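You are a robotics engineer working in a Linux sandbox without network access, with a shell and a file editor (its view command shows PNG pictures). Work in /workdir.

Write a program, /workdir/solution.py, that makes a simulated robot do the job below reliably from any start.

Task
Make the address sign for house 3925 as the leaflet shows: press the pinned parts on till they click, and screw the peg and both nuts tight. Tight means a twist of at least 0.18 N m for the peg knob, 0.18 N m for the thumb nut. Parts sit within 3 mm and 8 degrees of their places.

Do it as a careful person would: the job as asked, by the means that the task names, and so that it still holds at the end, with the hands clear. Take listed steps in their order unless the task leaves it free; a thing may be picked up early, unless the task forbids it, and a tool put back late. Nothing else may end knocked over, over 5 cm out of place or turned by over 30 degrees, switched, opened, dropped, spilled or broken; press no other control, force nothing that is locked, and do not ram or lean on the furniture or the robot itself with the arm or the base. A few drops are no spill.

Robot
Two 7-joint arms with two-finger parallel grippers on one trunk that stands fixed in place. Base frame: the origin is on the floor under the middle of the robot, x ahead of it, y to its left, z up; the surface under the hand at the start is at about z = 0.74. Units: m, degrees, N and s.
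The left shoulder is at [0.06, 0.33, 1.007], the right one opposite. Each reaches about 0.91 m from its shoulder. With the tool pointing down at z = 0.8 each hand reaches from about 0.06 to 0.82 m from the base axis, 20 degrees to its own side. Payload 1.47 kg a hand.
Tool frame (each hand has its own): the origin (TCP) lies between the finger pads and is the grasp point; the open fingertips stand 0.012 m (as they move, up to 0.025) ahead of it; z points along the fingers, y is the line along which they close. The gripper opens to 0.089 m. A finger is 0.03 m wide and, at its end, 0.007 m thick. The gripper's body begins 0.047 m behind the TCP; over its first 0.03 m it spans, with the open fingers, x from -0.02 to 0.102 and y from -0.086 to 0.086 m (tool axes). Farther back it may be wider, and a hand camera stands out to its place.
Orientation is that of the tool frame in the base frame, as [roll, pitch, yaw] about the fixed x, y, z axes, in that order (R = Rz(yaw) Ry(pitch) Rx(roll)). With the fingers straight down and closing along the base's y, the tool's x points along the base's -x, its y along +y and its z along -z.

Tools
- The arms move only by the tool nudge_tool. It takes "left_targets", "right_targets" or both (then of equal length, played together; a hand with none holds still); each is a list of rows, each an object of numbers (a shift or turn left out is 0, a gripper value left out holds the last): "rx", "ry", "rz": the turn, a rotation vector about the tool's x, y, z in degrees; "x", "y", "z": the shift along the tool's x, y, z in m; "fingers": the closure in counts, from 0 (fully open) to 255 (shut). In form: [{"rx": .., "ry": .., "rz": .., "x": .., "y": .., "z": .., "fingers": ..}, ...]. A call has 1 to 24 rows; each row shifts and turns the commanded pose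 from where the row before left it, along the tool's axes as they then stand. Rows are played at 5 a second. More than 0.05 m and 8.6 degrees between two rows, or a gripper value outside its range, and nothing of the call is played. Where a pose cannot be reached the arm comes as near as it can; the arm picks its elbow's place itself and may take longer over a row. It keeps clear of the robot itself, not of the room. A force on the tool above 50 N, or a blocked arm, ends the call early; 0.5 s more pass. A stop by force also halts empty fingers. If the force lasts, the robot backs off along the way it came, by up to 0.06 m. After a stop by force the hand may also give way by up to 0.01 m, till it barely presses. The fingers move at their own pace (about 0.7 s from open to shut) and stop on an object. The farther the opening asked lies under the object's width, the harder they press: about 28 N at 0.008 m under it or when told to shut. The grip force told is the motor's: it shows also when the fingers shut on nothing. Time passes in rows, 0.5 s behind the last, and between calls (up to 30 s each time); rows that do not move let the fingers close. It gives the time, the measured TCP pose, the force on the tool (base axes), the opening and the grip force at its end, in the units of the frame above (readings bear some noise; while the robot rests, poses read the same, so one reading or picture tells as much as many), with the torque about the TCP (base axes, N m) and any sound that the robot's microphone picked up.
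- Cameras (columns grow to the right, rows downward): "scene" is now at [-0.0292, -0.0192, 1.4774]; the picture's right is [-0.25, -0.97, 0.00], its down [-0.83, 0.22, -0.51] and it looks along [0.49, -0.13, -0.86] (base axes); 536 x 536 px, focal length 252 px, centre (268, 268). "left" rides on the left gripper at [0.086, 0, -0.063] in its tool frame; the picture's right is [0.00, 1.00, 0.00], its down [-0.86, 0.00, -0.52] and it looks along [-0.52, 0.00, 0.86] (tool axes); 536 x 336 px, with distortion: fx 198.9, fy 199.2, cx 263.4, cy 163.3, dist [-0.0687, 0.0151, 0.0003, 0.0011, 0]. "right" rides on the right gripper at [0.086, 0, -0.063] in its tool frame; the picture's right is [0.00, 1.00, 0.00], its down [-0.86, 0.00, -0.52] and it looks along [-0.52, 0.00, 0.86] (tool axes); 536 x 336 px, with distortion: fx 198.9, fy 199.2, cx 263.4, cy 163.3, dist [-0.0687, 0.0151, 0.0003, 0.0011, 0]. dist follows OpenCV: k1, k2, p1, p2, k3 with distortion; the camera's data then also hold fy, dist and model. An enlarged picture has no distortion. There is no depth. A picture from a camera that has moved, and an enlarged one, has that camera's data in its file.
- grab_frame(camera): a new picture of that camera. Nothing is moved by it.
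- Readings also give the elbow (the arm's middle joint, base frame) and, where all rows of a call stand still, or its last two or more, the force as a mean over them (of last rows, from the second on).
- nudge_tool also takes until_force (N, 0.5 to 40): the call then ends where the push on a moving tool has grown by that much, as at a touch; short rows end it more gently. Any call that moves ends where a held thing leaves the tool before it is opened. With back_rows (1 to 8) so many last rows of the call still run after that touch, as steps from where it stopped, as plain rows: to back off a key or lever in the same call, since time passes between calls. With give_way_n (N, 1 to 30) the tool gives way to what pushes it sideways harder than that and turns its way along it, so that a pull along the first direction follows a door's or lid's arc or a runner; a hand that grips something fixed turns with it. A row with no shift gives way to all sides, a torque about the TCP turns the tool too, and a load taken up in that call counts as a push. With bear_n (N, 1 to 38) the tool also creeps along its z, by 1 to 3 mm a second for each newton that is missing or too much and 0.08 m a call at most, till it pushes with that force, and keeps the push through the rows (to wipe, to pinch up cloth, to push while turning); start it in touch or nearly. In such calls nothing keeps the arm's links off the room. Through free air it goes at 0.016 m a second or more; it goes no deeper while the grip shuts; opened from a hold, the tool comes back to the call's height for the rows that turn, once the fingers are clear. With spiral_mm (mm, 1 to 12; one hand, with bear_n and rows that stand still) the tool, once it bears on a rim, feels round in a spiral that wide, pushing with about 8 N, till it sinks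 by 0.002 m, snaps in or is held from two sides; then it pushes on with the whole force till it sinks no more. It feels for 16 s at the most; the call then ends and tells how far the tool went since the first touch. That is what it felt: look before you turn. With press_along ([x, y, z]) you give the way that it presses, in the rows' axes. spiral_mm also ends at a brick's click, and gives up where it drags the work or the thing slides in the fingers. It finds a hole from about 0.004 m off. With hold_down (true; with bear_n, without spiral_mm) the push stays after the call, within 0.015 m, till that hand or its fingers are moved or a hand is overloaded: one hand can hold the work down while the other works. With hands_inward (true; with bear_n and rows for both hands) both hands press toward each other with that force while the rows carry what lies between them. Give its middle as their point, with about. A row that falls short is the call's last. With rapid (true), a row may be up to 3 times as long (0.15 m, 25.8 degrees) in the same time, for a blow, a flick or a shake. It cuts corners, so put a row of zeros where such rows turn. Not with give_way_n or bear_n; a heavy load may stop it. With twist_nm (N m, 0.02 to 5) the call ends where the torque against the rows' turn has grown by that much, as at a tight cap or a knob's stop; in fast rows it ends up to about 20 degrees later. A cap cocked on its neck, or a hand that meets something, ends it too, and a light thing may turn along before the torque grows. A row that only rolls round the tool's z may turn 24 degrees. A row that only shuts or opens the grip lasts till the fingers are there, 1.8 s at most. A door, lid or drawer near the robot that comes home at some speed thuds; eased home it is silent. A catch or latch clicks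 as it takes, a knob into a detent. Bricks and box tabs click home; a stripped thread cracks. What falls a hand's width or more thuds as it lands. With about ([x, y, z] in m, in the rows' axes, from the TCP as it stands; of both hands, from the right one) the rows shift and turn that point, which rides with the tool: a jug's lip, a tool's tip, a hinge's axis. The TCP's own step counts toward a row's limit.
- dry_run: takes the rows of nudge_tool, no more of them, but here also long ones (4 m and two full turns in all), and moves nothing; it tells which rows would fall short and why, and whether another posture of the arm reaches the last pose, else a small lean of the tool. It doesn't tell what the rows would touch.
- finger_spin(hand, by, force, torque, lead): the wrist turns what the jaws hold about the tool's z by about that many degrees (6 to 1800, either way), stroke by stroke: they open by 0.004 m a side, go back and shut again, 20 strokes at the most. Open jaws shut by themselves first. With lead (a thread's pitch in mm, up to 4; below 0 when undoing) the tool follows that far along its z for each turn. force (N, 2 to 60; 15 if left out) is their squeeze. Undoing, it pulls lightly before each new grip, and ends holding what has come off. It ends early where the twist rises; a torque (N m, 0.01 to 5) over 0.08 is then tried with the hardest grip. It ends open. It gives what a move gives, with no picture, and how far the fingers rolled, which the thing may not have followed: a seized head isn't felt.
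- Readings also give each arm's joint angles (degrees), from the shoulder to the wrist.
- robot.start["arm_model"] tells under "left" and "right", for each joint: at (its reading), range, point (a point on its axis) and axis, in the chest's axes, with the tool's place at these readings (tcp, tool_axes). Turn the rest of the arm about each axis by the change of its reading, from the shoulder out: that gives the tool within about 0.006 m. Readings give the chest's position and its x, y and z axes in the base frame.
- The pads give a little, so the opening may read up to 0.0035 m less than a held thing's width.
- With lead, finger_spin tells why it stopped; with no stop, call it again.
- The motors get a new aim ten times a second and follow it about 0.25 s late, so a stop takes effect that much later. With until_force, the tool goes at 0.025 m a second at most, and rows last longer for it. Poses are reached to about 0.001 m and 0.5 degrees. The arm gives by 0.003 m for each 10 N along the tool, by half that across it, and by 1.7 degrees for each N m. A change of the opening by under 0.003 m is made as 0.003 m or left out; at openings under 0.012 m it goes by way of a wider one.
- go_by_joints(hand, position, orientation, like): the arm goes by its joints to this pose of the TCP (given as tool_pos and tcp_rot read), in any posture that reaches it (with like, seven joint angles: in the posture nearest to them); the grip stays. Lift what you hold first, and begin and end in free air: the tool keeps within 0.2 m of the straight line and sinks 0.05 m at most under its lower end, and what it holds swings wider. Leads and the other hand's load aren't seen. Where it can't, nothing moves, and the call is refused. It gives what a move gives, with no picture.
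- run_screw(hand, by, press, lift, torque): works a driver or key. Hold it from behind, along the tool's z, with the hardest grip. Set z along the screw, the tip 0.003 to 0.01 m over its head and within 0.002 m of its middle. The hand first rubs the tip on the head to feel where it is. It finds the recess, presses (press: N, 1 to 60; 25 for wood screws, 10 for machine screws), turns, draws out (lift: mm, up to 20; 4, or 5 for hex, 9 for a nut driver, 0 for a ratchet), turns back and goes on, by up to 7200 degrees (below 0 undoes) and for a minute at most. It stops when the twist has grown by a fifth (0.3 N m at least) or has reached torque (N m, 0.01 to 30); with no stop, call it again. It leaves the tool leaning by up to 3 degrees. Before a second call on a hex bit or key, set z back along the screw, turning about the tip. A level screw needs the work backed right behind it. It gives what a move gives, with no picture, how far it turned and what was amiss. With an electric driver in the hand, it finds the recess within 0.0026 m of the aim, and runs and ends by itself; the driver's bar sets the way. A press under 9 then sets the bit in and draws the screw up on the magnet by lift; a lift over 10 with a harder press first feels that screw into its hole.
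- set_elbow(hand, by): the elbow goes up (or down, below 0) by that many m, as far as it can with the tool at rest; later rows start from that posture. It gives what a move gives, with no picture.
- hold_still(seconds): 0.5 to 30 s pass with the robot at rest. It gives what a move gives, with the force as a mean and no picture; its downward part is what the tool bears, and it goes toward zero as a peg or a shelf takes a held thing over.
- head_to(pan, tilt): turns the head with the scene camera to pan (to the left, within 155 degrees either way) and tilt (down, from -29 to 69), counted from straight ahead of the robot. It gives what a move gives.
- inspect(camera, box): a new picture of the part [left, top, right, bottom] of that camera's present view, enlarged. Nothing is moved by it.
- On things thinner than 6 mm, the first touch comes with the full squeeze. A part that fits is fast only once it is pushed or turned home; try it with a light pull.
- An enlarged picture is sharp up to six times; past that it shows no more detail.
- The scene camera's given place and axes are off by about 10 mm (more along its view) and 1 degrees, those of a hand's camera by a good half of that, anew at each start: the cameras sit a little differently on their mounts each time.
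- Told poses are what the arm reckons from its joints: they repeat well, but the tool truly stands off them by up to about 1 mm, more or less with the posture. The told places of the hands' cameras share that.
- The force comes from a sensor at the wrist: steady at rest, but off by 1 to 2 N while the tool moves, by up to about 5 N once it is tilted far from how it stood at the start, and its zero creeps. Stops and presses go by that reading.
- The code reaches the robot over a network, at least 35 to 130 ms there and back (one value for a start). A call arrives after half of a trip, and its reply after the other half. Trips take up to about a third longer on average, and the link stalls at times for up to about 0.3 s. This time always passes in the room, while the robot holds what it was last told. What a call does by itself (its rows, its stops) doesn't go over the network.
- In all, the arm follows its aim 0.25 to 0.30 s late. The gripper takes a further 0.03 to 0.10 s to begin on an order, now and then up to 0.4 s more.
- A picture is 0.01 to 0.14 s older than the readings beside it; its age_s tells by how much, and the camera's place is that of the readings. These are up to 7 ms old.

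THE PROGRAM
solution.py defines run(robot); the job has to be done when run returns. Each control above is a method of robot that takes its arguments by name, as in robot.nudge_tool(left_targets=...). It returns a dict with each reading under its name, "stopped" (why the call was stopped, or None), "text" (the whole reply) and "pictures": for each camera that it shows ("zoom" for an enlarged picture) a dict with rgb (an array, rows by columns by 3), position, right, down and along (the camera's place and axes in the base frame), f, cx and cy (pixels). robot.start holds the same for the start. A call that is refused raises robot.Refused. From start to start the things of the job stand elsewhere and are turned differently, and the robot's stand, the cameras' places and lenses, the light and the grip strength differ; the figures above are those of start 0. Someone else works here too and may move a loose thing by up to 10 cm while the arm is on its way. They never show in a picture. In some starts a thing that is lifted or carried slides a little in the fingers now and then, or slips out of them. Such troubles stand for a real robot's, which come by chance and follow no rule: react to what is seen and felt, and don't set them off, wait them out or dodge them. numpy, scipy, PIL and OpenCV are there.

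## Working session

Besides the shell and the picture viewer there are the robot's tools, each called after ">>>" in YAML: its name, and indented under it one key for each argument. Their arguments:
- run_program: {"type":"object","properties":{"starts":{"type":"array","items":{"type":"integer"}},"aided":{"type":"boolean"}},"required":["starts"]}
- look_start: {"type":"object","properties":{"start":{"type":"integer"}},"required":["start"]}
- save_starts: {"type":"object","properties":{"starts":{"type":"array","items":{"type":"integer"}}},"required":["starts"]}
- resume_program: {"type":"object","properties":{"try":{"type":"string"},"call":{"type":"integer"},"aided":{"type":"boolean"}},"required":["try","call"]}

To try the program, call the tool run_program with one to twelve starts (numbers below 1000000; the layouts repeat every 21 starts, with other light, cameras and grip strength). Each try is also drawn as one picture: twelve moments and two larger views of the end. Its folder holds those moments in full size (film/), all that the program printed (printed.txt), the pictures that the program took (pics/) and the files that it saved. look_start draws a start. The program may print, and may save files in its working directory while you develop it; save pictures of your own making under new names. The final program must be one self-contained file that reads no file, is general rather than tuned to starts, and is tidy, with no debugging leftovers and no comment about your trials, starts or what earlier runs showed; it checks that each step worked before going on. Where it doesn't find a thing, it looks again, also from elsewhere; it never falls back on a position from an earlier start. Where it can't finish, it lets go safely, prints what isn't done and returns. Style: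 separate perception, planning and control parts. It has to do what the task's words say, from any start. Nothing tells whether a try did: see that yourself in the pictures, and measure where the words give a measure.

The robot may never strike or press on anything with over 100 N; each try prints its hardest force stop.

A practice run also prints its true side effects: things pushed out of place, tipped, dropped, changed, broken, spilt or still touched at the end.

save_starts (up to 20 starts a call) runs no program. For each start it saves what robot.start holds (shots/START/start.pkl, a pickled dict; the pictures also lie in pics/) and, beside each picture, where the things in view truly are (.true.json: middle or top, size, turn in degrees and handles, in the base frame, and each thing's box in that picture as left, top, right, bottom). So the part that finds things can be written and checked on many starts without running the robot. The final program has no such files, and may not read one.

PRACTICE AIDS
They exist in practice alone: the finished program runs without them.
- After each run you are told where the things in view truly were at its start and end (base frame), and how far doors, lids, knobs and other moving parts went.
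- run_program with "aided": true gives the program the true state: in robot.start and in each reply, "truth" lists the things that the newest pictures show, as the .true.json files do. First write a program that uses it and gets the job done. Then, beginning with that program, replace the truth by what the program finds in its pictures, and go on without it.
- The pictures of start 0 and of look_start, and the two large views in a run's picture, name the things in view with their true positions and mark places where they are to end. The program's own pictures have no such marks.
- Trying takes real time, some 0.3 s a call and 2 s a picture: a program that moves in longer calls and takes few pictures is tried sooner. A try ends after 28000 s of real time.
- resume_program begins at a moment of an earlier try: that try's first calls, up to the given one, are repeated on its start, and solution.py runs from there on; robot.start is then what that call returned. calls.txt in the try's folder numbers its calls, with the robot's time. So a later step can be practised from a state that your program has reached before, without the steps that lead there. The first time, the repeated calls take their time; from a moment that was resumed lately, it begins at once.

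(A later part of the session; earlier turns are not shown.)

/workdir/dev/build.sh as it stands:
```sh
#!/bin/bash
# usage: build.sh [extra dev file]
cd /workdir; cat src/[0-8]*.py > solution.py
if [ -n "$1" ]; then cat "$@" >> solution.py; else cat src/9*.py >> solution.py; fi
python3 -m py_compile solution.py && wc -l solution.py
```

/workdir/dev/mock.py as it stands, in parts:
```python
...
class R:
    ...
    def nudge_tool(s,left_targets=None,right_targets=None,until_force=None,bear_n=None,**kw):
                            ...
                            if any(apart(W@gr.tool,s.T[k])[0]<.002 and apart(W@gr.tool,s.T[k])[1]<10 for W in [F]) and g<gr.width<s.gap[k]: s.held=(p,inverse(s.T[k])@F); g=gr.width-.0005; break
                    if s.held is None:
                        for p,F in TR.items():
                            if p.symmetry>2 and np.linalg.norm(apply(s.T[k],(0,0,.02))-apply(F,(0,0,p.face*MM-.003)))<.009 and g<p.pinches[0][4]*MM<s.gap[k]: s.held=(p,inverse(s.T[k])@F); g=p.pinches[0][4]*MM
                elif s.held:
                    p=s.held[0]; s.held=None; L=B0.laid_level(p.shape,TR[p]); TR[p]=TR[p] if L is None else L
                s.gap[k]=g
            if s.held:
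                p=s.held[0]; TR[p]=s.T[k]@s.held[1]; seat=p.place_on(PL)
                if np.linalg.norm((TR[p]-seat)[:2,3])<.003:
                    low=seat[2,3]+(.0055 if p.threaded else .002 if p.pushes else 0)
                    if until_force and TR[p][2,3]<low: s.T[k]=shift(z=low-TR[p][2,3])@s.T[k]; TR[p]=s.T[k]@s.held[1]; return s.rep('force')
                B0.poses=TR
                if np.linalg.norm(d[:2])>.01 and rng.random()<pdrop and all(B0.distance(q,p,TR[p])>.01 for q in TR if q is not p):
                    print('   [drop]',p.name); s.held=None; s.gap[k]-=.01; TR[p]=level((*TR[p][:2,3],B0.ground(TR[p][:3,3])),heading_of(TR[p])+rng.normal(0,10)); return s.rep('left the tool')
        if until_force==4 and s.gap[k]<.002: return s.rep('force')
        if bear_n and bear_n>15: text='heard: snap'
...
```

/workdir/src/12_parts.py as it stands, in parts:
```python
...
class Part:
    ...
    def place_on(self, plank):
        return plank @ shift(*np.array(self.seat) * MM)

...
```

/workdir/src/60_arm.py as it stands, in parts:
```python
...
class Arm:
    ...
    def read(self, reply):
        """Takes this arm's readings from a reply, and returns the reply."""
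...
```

```bash
cd /workdir; cat src/45_plan.py src/12_parts.py
```

```text
PICK_MARGINS = (0.016, 0.011, 0.007, 0.004)
PUT_MARGINS = (0.010, 0.006, 0.004)
STEEPEST = 64.0
CARRY_HEIGHT = 0.04


def clearance(tool, gap, points, sweep=0.0):
    """The hand's least distance to the points as it comes in along its axis over `sweep` metres."""
    local = apply(inverse(tool), points)
    boxes = hand_boxes(gap) - [[0, 0, sweep], [0, 0, 0]]
    near = np.all((local > boxes[:, 0].min(0) - 0.01) & (local < boxes[:, 1].max(0) + 0.01), 1)
    outside = np.maximum(boxes[:, None, 0] - local[near], local[near] - boxes[:, None, 1])
    return np.linalg.norm(np.maximum(outside, 0), axis=2).min(initial=0.01)


def slant_of(tool):
    return 180 - tilt_of(tool)


@cache
def hand_corners(gap):
    return np.concatenate([box_corners(np.eye(4), *box) for box in hand_boxes(gap)])


@dataclass
class Grip:
    """The tool's pose in the part's frame. Only a straight grip will do for fitting the part.

    `loose` is the part's pose, over its level place on the mat, in which this grip can let it go.
    """
    tool: np.ndarray
    width: float
    cost: float
    straight: bool
    loose: np.ndarray


def letting_go(part, tool, width):
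    """The part's best pose over level ground for the hand to let it go there, and its cost.

    It should tip onto its underside from there. Where the hand cannot lean far enough for that,
    the part is stood on its side, from which another grip can right it.
    """
    axis = unit(np.cross(UP, tool[:3, 2] + 0.001 * tool[:3, 0]))
    tippings = np.arange(0, 181, 3)
    ups = np.outer(np.cos(np.radians(tippings)), UP) + np.outer(np.sin(np.radians(tippings)), np.cross(UP, axis))
    floors = np.min(ups @ part.shape.edges[::4].T, 1)
    rising = np.diff(ups @ part.shape.centroid - floors, append=1) > 0
    balance = tippings[np.argmin(rising)]
    side = min(tippings[np.argmax(rising & (tippings > balance))], 90)
    lifts = np.maximum(floors + 2 * MM - np.min(ups @ apply(tool, hand_corners(width + 0.01)).T, 1), 0)
    barred = (lifts > 0.012) | (-ups @ tool[:3, 2] < np.cos(np.radians(STEEPEST)))
    costs = 100 * barred + np.where(tippings < 0.85 * balance, tippings / 5 + lifts / (3 * MM),
                                    18 + np.abs(tippings - side) / 3 + lifts / MM)
    k = costs.argmin()
    frame = stepped(part.shape, np.eye(4), np.r_[0, 0, 0, np.radians(tippings[k]) * axis])
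    return pose((*frame[:2, 3], lifts[k] - floors[k]), frame[:3, :3]), costs[k]


@cache
def grips_for(part):
    """Grips from all round each pinch. Those from behind serve to turn the part over."""
    grips = []
    pitches = [0, 180, *(sign * pitch for pitch in (20, 35, 52, 90, 128, 145, 160) for sign in (-1, 1))]
    for (x, y, z, heading, width), flip, pitch in product(part.pinches, (0, 180), pitches):
        height = z + 5 if abs(pitch) <= 90 else part.face - 7
        pivot = level(np.array([x, y, height]) * MM, heading + flip) @ turn('y', pitch) @ DOWN
        for slide, rise in product((0, -7, 7, -11, 11) if pitch % 180 else (0, -7, 7), (0, 2, 4)):
            tool = pivot @ shift(slide * MM, 0, (5 - rise) * MM - fingertips(width * MM))
            loose, cost = letting_go(part, tool, width * MM)
            cost = 2 * cost + abs(x) / 20 + width / 30 + abs(pitch) / 25 + abs(slide) / 3 + rise
            grips.append(Grip(tool, width * MM, cost, pitch == 0 and not (slide and part.threaded), loose))
    return grips


@dataclass
class Stance:
    """An arm at a part with its jaws open by `gap`."""
    side: str
    grip: Grip
    part_pose: np.ndarray
    gap: float
    cost: float

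    @property
    def tool(self):
        return self.part_pose @ self.grip.tool


@dataclass
class Move:
    """Takes a part to its seat if `final`, else to a free place on the mat."""
    part: Part
    pick: Stance
    put: Stance
    final: bool

    @property
    def cost(self):
        return self.pick.cost + self.put.cost + apart(self.pick.tool, self.put.tool)[1] / 200


class Site:
    """The room that the hand has round one spot, apart from the part that it handles."""

    def __init__(self, bench, chains, part, spot):
        self.bench, self.chains, self.part = bench, chains, part
        things = np.r_[bench.obstacles(part), bench.fence()]
        self.things = things[np.linalg.norm(things - spot, axis=1) < 0.3]
        steps = np.arange(-0.09, 0.09, 2.5 * MM)
        self.floor = np.stack(np.meshgrid(steps, steps, [0.0]), -1).reshape(-1, 3) + spot
        self.floor[:, 2] = bench.ground(self.floor)

    def stances(self, frame, grip, margins, sides):
        """The stances with which the open hand fits round the part in that pose."""
        tool = frame @ grip.tool
        if slant_of(tool) > STEEPEST:
            return
        corners = apply(tool, hand_corners(grip.width))
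        if np.any(corners[:, 2] < self.bench.ground(corners)) or clearance(tool, grip.width, self.floor) < 1.2 * MM:
            return
        if not grip.straight and clearance(grip.tool, grip.width + 0.008, self.part.shape.skin, 0.1) == 0:
            return
        rooms = [min(clearance(tool, grip.width + margin, self.things, 0.1), margin / 2,
                     8 * MM if clearance(tool, grip.width + margin, self.floor) > MM else 0)
                 for margin in margins]
        best = int(np.argmax(rooms))
        for side in sides if rooms[best] > 0.8 * MM else ():
            strain = self.chains[side].strain(tool)
            if strain is not None:
                cost = grip.cost / 2 + strain + 6 * MM / rooms[best] + slant_of(tool) / 20
                yield Stance(side, grip, frame, grip.width + margins[best], cost)


class Planner:
    """Chooses the arm, the grip and the way for each part."""

    def __init__(self, bench, chains):
        self.bench, self.chains = bench, chains
        self.failures = []

    def site(self, part, frame):
        return Site(self.bench, self.chains, part, apply(frame, part.shape.middle))

    def next_move(self, part):
        """The move that fits the part, or else one that prepares for that; None if there is none."""
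        bench = self.bench
        frame, seat = bench.poses[part], part.place_on(bench.plank)
        loose = [other for other in bench.poses if other is not part and other not in bench.fitted]
        for other in loose:
            if bench.distance(other, part, seat) < 0.012:
                return self.aside(other)
        leaning = tilt_of(frame) > 6 and part.shape.radius < SMALL
        move = (None if leaning else self.direct(part, frame)) or self.aside(part, then_fit=True)
        for other in sorted(loose, key=lambda other: bench.distance(other, part, frame)):
            if move is None and bench.distance(other, part, frame) < 0.035:
                move = self.aside(other)
        return move

    def picks(self, part, frame, straight):
        """The best stances for taking the part from that pose."""
        site = self.site(part, frame)
        grips = sorted((grip for grip in grips_for(part) if grip.straight or not straight),
                       key=lambda grip: grip.cost / 2 + slant_of(frame @ grip.tool) / 20)
        stances = (stance for grip in grips for stance in site.stances(frame, grip, PICK_MARGINS, self.chains))
        stances = [replace(stance, cost=stance.cost + self.distrust(part, stance)) for stance in islice(stances, 48)]
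        return sorted(stances, key=lambda stance: stance.cost)

    def distrust(self, part, stance):
        """The extra cost of a pick like those of moves that have failed more than once."""
        count = sum(move.part is part and move.pick.side == stance.side and apart(move.pick.tool, stance.tool)[1] < 25
                    for move in self.failures)
        return 3 * max(count - 1, 0)

    def direct(self, part, frame):
        """The best move that takes the part from that pose straight to its seat."""
        seat = part.place_on(self.bench.plank)
        site, moves = self.site(part, seat), []
        for pick in self.picks(part, frame, straight=True):
            moves += [Move(part, pick, put, True) for twin in part.twins(seat)
                      for put in site.stances(twin, pick.grip, PUT_MARGINS, [pick.side])]
            if len(moves) > 20:
                break
        return self.best(moves)

    def aside(self, part, then_fit=False):
        """A move to a free place on the mat; with `then_fit`, one from which the part can be fitted."""
        frame = self.bench.poses[part]
        picks = self.picks(part, frame, straight=False)
        for some in (picks[:12], picks[12::3]):
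            for resting in islice(self.free_places(part, frame), 30 if some else 0):
                move = self.set_off(part, some, resting)
                if move is not None and (not then_fit or self.direct(part, resting)):
                    return move
        return None

    def put_down(self, move, tool, held):
        """A stance that leaves a part, held as it now is, at a free place on the mat; or None."""
        part, grip = move.part, move.pick.grip
        grip = replace(grip, tool=inverse(held), loose=letting_go(part, inverse(held), grip.width)[0])
        pick = replace(move.pick, grip=grip, part_pose=tool @ held)
        moves = (self.set_off(part, [pick], resting) for resting in islice(self.free_places(part, tool @ held), 60))
        return next((move.put for move in moves if move is not None), None)

    def set_off(self, part, picks, resting):
        """The best move with one of the picks that leaves the part at that resting place."""
        site, twins = self.site(part, resting), part.twins(resting)[::1 + part.symmetry // 8]
        return self.best([Move(part, pick, put, False) for pick, twin in product(picks, twins)
                          for put in site.stances(twin @ pick.grip.loose, pick.grip, PUT_MARGINS, [pick.side])])

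    def best(self, moves):
        """Of the cheapest moves, the first whose route the arm can follow without a swing of a joint."""
        for move in sorted(moves, key=lambda move: move.cost)[:10]:
            chain, pick, end = self.chains[move.pick.side], move.pick, move.put.tool
            joints = chain.solve(pick.tool, 2 * SWIVEL_LIMIT)
            twist = chain.twist(joints, pick.tool, end) if joints is not None else 0
            route = self.route(move.part, inverse(pick.grip.tool), pick.grip.width, pick.tool, end, twist)
            joints = [chain.solve(tool, 2 * SWIVEL_LIMIT) for tool in (*route, end)]
            if all(each is not None for each in joints) and np.abs(np.diff(joints, axis=0)).max() < 35:
                return move
        return None

    def free_places(self, part, frame):
        """Level poses on the mat with room all round, those on the way to the seat first."""
        bench, shape = self.bench, part.shape
        things = cKDTree(bench.obstacles(part)[::4, :2])
        ends = np.array([apply(frame, shape.middle), part.place_on(bench.plank)[:3, 3]])
        spots = apply(bench.plank, [(x, y, 0) for x in (-0.135, -0.17, -0.205) for y in np.arange(-0.4, 0.41, 0.04)])
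        spots = spots[np.argsort(np.linalg.norm(spots[:, None] - ends, axis=2) @ [1, 0.9])]
        for room, spot in product((0.03, 0.015), spots):
            for heading in (0, 90, 180, 270)[:1 if part.symmetry > 2 else 4]:
                resting = level(spot, heading_of(bench.plank) + heading) @ shift(*-shape.middle[:2])
                skin = apply(resting, shape.skin[::9])
                if np.ptp(bench.ground(skin)) < MM and things.query(skin[:, :2])[0].min() > room:
                    yield resting

    def route(self, part, held, gap, start, end, twist):
        """Tool poses from above the start to above the end, turning by `twist` about the vertical."""
        things = self.bench.obstacles(part)
        rest = difference(turn('z', -twist) @ end, start)[3:]
        length, angle = np.linalg.norm((end - start)[:2, 3]), abs(twist) + np.degrees(np.linalg.norm(rest))
        poses, heights = [], []
        for share in np.linspace(0, 1, int(max(length / 0.03, angle / 8)) + 2):
            axes = turn('z', twist * share) @ moved(start, np.r_[0, 0, 0, rest * share])
            tool = pose(start[:3, 3] + share * (end - start)[:3, 3], axes[:3, :3])
            near = things[np.linalg.norm((things - tool[:3, 3])[:, :2], axis=1) < 0.18]
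            lifts = []
            for box in [(tool @ held, part.shape.low, part.shape.high), *((tool, *box) for box in hand_boxes(gap))]:
                corners = box_corners(*box)
                under = np.all((near > corners.min(0) - 0.015)[:, :2] & (near < corners.max(0) + 0.015)[:, :2], 1)
                top = max(near[under, 2].max(initial=0) + 0.014, self.bench.plank[2, 3] + CARRY_HEIGHT)
                lifts.append(top - corners[:, 2].min())
            poses.append(tool)
            heights.append(tool[2, 3] + max(lifts))
        heights = [max(heights[max(k - 1, 0):k + 2]) for k in range(len(heights))]
        return [pose((*tool[:2, 3], height), tool[:3, :3]) for tool, height in zip(poses, heights)]

    def viewpoints(self, part, spot):
        """An arm, and its poses for close views of the spot from different sides."""
        site = Site(self.bench, self.chains, part, spot)
        above = spot + (0.11 + part.shape.radius / 3) * UP
        tools = [pointing_down(above, heading) for heading in (180, 90, 270, 0, 135, 225)]
        tools = [tool for tool in tools if clearance(tool, FULLY_OPEN, site.things) >= 0.01]
        options = [(side, [tool for tool in tools if self.chains[side].reaches(tool) is not None][:3])
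                   for side in sorted(self.chains, reverse=spot[1] < 0)]
        return max(options, key=lambda option: len(option[1]))


TABLE_HEIGHT = 0.74
PLANK_TOP = 12 * MM
MAT_THICKNESS = 15 * MM
MAT_LOW, MAT_HIGH = np.array([-0.260, -0.445]), np.array([0.090, 0.435])
STOPS = np.array([(x, y, 5.5, 20) for x in (-81.5, 81.5) for y in (-235, 0, 235)]
                 + [(0, y, 20, 5.5) for y in (-311, 311)]) * MM
STOP_HEIGHT = 9 * MM
ROUND = 24
SMALL = 0.055


@dataclass(eq=False)
class Part:
    """A part of the kit. Lengths are in millimetres, and `seat` is given in the plank's frame.

    `face` is the height of the top face, `symmetry` the number of turns that look alike, and
    `depth` how far the pins or studs go in. A pinch is (x, y, fingertip height, heading, width),
    `pushes` are the points (x, y, z) on which the part is pressed till it clicks, and `base` is the
    part that it rests on, if that is not the plank. A `reversible` part is alike on both faces.
    """
    name: str
    shape: Shape
    colour: str
    face: float
    symmetry: int
    seat: tuple
    depth: float
    pinches: list
    pushes: list = ()
    threaded: bool = False
    reversible: bool = False
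    base: 'Part' = None

    def place_on(self, plank):
        return plank @ shift(*np.array(self.seat) * MM)

    def corners(self, frame):
        return box_corners(frame, self.shape.low, self.shape.high)

    def faces(self):
        """The part lying face up and, where that makes a difference, face down."""
        return [np.eye(4), shift(z=self.face * MM) @ turn('y', 180)][:1 if self.reversible else 2]

    def sides(self):
        """The part standing on each of its four sides, if it is small and not round."""
        shape = self.shape
        if self.symmetry > 2 or shape.radius > SMALL:
            return []
        return [shift(z=half) @ turn(axis, way) @ shift(*-shape.middle)
                for axis, half in zip('yx', shape.high - shape.middle) for way in (-90, 90)]

    def twins(self, frame):
        """All poses in which the part looks as it does in this one."""
        return [frame @ turn('z', 360 * k / self.symmetry) for k in range(self.symmetry)]


def sign_parts():
    """The parts in the order of the leaflet's steps."""
    slat, daisy, nut, digits = slat_shape(), daisy_shape(), knob_shape(4), digit_shapes()
    frame = Part('planter frame', frame_shape(), 'blue', 55.5, 1, (0, -269, 12), 7.6,
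                 [(x, -32, 30, 0, 8) for x in (0, -20, 20)], [(x, 4, 8) for x in (0, -30, 30)])
    slats = [Part(f'{name} slat', slat, 'blue', 9, 2, (0, y, 67.5), 8.5,
                  [(x, 0, 2, 0, 26) for x in (0, -20, 20, -40, 40)], [(x, 0, 9) for x in (0, -50, 50)],
                  reversible=True, base=frame)
             for name, y in (('lower', -290), ('upper', -248))]
    daisies = [Part(f'{colour} daisy', daisy, colour, 9.2, 10, (x, y, 12), 7.6,
                    [(0, 0, 2, 18 + 36 * k, 41) for k in range(5)], [(0, 0, 14)])
               for colour, x, y in (('yellow', -49, -187), ('orange', 49, -187), ('pink', 0, -170))]
    number = [Part(f'digit {name}', digits[name], 'black', 11, 1, (0, y, 12), 11,
                   [(0, waist, 2, 90, 40.5), (0, 0, 2, 0, 63)], [(0, y, 11) for y in (0, -22, 22)])
              for name, y, waist in (('three', 118, -10), ('nine', 44, 3), ('two', -30, 6), ('five', -104, -10))]
    lantern = Part('lantern', lantern_shape(), 'sky', 19, 1, (0, 188, 12), 12.5, [(0, 0, 4, 90, 38)])
    peg = Part('peg knob', knob_shape(18), 'black', 28, ROUND, (0, 243, 18), 6.5,
               [(0, 0, 18, 15 * k, 26) for k in range(12)], threaded=True, base=lantern)
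    batten = Part('hanger batten', batten_shape(), 'brown', 10, 1, (0, 287, 12), 16,
                  [(x, 0, 2, 0, 28) for x in (0, -41, 41)], reversible=True)
    nuts = [Part(f'{name} thumb nut', nut, 'brass', 14, ROUND, (x, 287, 22), 6,
                 [(0, 0, 4, 15 * k, 26) for k in range(12)], threaded=True, base=batten)
            for name, x in (('near', -52), ('far', 52))]
    return [frame, *slats, *daisies, *number, lantern, peg, batten, *nuts]
```

```bash
cd /workdir/dev; export OMP_NUM_THREADS=1; (timeout 400 python3 mock.py 5 0.1 > o1.txt 2>&1 &) ; timeout 400 python3 mock.py 5 0 > o2.txt 2>&1; sleep 20; echo A; cat o1.txt; echo B; cat o2.txt
```

```text
A
B
near thumb nut: it does not sit on its seat
near thumb nut: it does not sit on its seat
near thumb nut: it does not sit on its seat
near thumb nut: it does not sit on its seat
near thumb nut: it does not sit on its seat
near thumb nut: there is no way to take it
far thumb nut: it was not found
far thumb nut: it was not found
far thumb nut: it was not found
far thumb nut: it was not found
far thumb nut: it was not found
far thumb nut: it was not found
far thumb nut: it was not found
far thumb nut: it was not found
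far thumb nut: it was not found
far thumb nut: it was not found
far thumb nut: it was not found
far thumb nut: it was not found
far thumb nut: it was not found
far thumb nut: it was not found
far thumb nut: it was not found
far thumb nut: it was not found
Not done: far thumb nut.
time 1531 calls 874 [2, 2, 2, 2, 2, 2, 2, 2, 2, 2, 0, 0, 0, 1, 104]
```

```bash
cd /workdir/dev; export OMP_NUM_THREADS=1
python3 - <<'E'
s=open('mock.py').read()
s=s.replace("TR[p]=s.T[k]@s.held[1]; seat=p.place_on(PL)","TR[p]=s.T[k]@s.held[1]; seat=min((q.place_on(PL) for q in parts if q.shape is p.shape and q.colour==p.colour),key=lambda S:np.linalg.norm((TR[p]-S)[:2,3]))")
open('mock.py','w').write(s)
E
sleep 5; cat o1.txt | uniq -c; (timeout 500 python3 mock.py 13 0.25 > o1.txt 2>&1 &) ; timeout 500 python3 mock.py 5 0.1 > o2.txt 2>&1; sleep 30; echo A; uniq -c o1.txt; echo B; uniq -c o2.txt
```

```text
      1    [drop] planter frame
      1 planter frame: it is not in the fingers
      1    [drop] planter frame
      1 planter frame: it is not in the fingers
      1    [drop] orange daisy
      1 orange daisy: it is not in the fingers
      1    [drop] orange daisy
      1 orange daisy: it is not in the fingers
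      1    [drop] digit five
      1 digit five: it is not in the fingers
      1    [drop] lantern
      1 lantern: it is not in the fingers
      1    [drop] hanger batten
      1 hanger batten: it is not in the fingers
      1    [drop] far thumb nut
      1 near thumb nut: it is not in the fingers
      5 near thumb nut: it does not sit on its seat
      1 near thumb nut: there is no way to take it
     16 far thumb nut: it was not found
      1 Not done: far thumb nut.
      1 time 1943 calls 1218 [2, 2, 2, 2, 2, 2, 2, 2, 2, 2, 0, 0, 0, 1, 104]
A
B
      1    [drop] planter frame
      1 planter frame: it is not in the fingers
      1    [drop] planter frame
      1 planter frame: it is not in the fingers
      1    [drop] orange daisy
      1 orange daisy: it is not in the fingers
      1    [drop] orange daisy
      1 orange daisy: it is not in the fingers
      1    [drop] digit five
      1 digit five: it is not in the fingers
      1    [drop] lantern
      1 lantern: it is not in the fingers
      1    [drop] hanger batten
      1 hanger batten: it is not in the fingers
      1    [drop] far thumb nut
      1 near thumb nut: it is not in the fingers
      1 The sign is complete.
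      1 time 1318 calls 825 [2, 2, 2, 2, 2, 2, 2, 2, 2, 2, 0, 0, 0, 1, 1]
```

```bash
cd /workdir/dev; sleep 60; uniq -c o1.txt; cat x_sab.py; cat x_log.py; cd ..; dev/build.sh src/90_main.py dev/x_sab.py dev/x_log.py; ls runs | tail -3
```

```text
      1    [drop] orange daisy
      1 orange daisy: it is not in the fingers
      1    [drop] pink daisy
      1 pink daisy: it is not in the fingers
      1    [drop] digit nine
      1 digit nine: it is not in the fingers
      1    [drop] digit nine
      1 digit nine: it is not in the fingers
      1    [drop] digit two
      1 digit two: it is not in the fingers
      1    [drop] digit five
      1 digit five: it is not in the fingers
      1    [drop] digit five
      1 digit five: it is not in the fingers
      1    [drop] digit five
      1 digit five: it is not in the fingers
      1    [drop] hanger batten
      1 hanger batten: it is not in the fingers
      1    [drop] far thumb nut
      1 near thumb nut: it is not in the fingers
      1    [drop] near thumb nut
      1 far thumb nut: it is not in the fingers
      1    [drop] near thumb nut
      1 far thumb nut: it is not in the fingers
      1    [drop] near thumb nut
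      1 far thumb nut: it is not in the fingers
      1 The sign is complete.
      1 time 1566 calls 1025 [2, 2, 2, 2, 2, 2, 2, 2, 2, 2, 0, 1, 0, 1, 1]


# ---- development only: turn some parts over by own means to practise the recovery ----
_build=build
def build(scout, parts):
    if np.allclose(scout.robot.start['left_tool_pos'], [0.4527, 0.0975, 1.0017], atol=5e-4):
        by={p.name:p for p in parts}; bench=scout.bench; fitter=Fitter(scout)
        for name,steps,z in (('near thumb nut',2,18),('peg knob',1,46),('digit five',1,11)):
            p=by[name]
            done=0
            for k in range(steps+2):
                if done==steps: break
                try:
                    if p in bench.poses: bench.doubtful.add(p)
                    scout.locate(p,parts)
                    bench.poses[p]=bench.poses[p]@shift(z=z*MM)@turn('y',180)
                    move=scout.planner.aside(p)
                    scout.confirm=lambda arm,part:bench.poses[part]
                    if move is not None: fitter.carry_out(move)
                    fitter.move=None; done+=1
                except Setback as s:
                    print('sabotage',name,s); fitter.free_hand()
                finally: scout.__dict__.pop('confirm',None)
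        for name in ('near thumb nut','peg knob','digit five'): bench.doubtful.discard(by[name]); bench.forget(by[name])
        scout.survey(parts)
    _build(scout, parts)


# ---- development logging ----
import pickle as _pk, time as _tm
_LOG=[]; _NOW=[0.0]
def _f(T): return 'None' if T is None else '(%.1f %.1f %.1f) h%.1f t%.1f'%(*T[:3,3]*1000,heading_of(T),tilt_of(T))
def _say(*a): print('[%4.0f]'%_NOW[0],*a,file=_OUT,flush=True)
_OUT=open('trace.txt','w')
_print=print
def print(*a,**k):
    _print(*a,**k)
    if 'file' not in k: _print('[%4.0f] !!'%_NOW[0],*a,file=_OUT,flush=True)
def _wrap(owner,name,after=None,before=None):
    g=owner[name] if isinstance(owner,dict) else getattr(owner,name)
    def w(*a,**k):
        if before: before(*a,**k)
        r=g(*a,**k)
        if after: after(r,*a,**k)
        return r
    if isinstance(owner,dict): owner[name]=w
    else: setattr(owner,name,w)
def _rd(r,arm,reply):
    _NOW[0]=reply.get('time',0)
    ex=[l for l in reply['text'].split('\n') if not l.startswith(('time','left_','right_','chest','head','truth','left joints','right joints','picture'))]
    if ex and _NOW[0]>0 and any(e.strip() for e in ex): _say('     ',arm.side,_f(arm.tool),'gap %.1f'%(arm.gap*1000),np.round(reply[arm.side+'_contact_force'],1),' | '.join(ex)[:170])
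_wrap(Arm,'read',_rd)
def _sv(v,arm,box):
    _LOG.append(dict(t=_NOW[0],side=arm.side,rgb=v.rgb,told=v.told,camera=v.camera,f=v.focal,c=v.centre,blinds=v.blinds,grey=v.grey)); v.n=len(_LOG)-1
_wrap(Arm,'shoot',_sv)
_wrap(Arm,'bear',lambda r,a,f,**k:_say('   bear',f,k,_f(a.tool),'gap %.1f'%(a.gap*1000)))
_wrap(Scout,'calibrate',lambda r,s,a:_say('calibrate',a.side,r,_f(a.plank),(difference(a.correction,np.eye(4))*1000).round(1),a.grey.round(2)))
_wrap(Bench,'note',lambda r,b,p,s:_say('   note',p.name,'%.2f'%s.confidence,s.level,_f(s.frame)))
_G=globals()
_wrap(_G,'sight_leaning',lambda r,p,m,vs,b:_say('   examine',p.name,[v.n for v in vs],'%.2f'%r.confidence,_f(r.frame)))
_wrap(_G,'sight_held',lambda r,p,t,h,v,o:_say('   held',v.n,'%.2f'%r.confidence,_f(inverse(t@h)@r.frame),'at',_f(r.frame)))
_wrap(_G,'sight_seat',lambda r,p,v,b,h:_say('   seat %.2f'%r.confidence,_f(inverse(p.place_on(b.plank))@r.frame)))
_wrap(Scout,'confirm',lambda r,s,a,p:_say('   confirm',len(_LOG)-1,_f(r),'was',_f(s.bench.poses[p])))
_wrap(Fitter,'carry_out',before=lambda f,m:_say('MOVE',m.part.name,'final' if m.final else 'aside',m.pick.side,'cost %.1f'%m.cost,'slant %.0f/%.0f'%(slant_of(m.pick.tool),slant_of(m.put.tool)),'from',_f(m.pick.part_pose),'to',_f(m.put.part_pose)))
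_wrap(Fitter,'pick',lambda r,f,m:_say('   picked gap %.1f'%(f.arm.gap*1000),'j',f.arm.joints.round()))
_wrap(Fitter,'height_over',lambda r,f,s:_say('   height %.1f'%(r*1000),_f(inverse(s)@f.arm.tool@f.held)))
_es=edge_share
def _vf(f,p,s): _say('   verify',len(_LOG))
_wrap(Fitter,'verify',before=_vf)
_run=run
def run(robot):
    t0=_tm.time()
    try: _run(robot)
    finally:
        _pk.dump(_LOG,open('views.pkl','wb')); print('sim %.0f s, real %.0f s'%(_NOW[0],_tm.time()-t0))
2163 solution.py
016_start33
016_start35
016_start38
```

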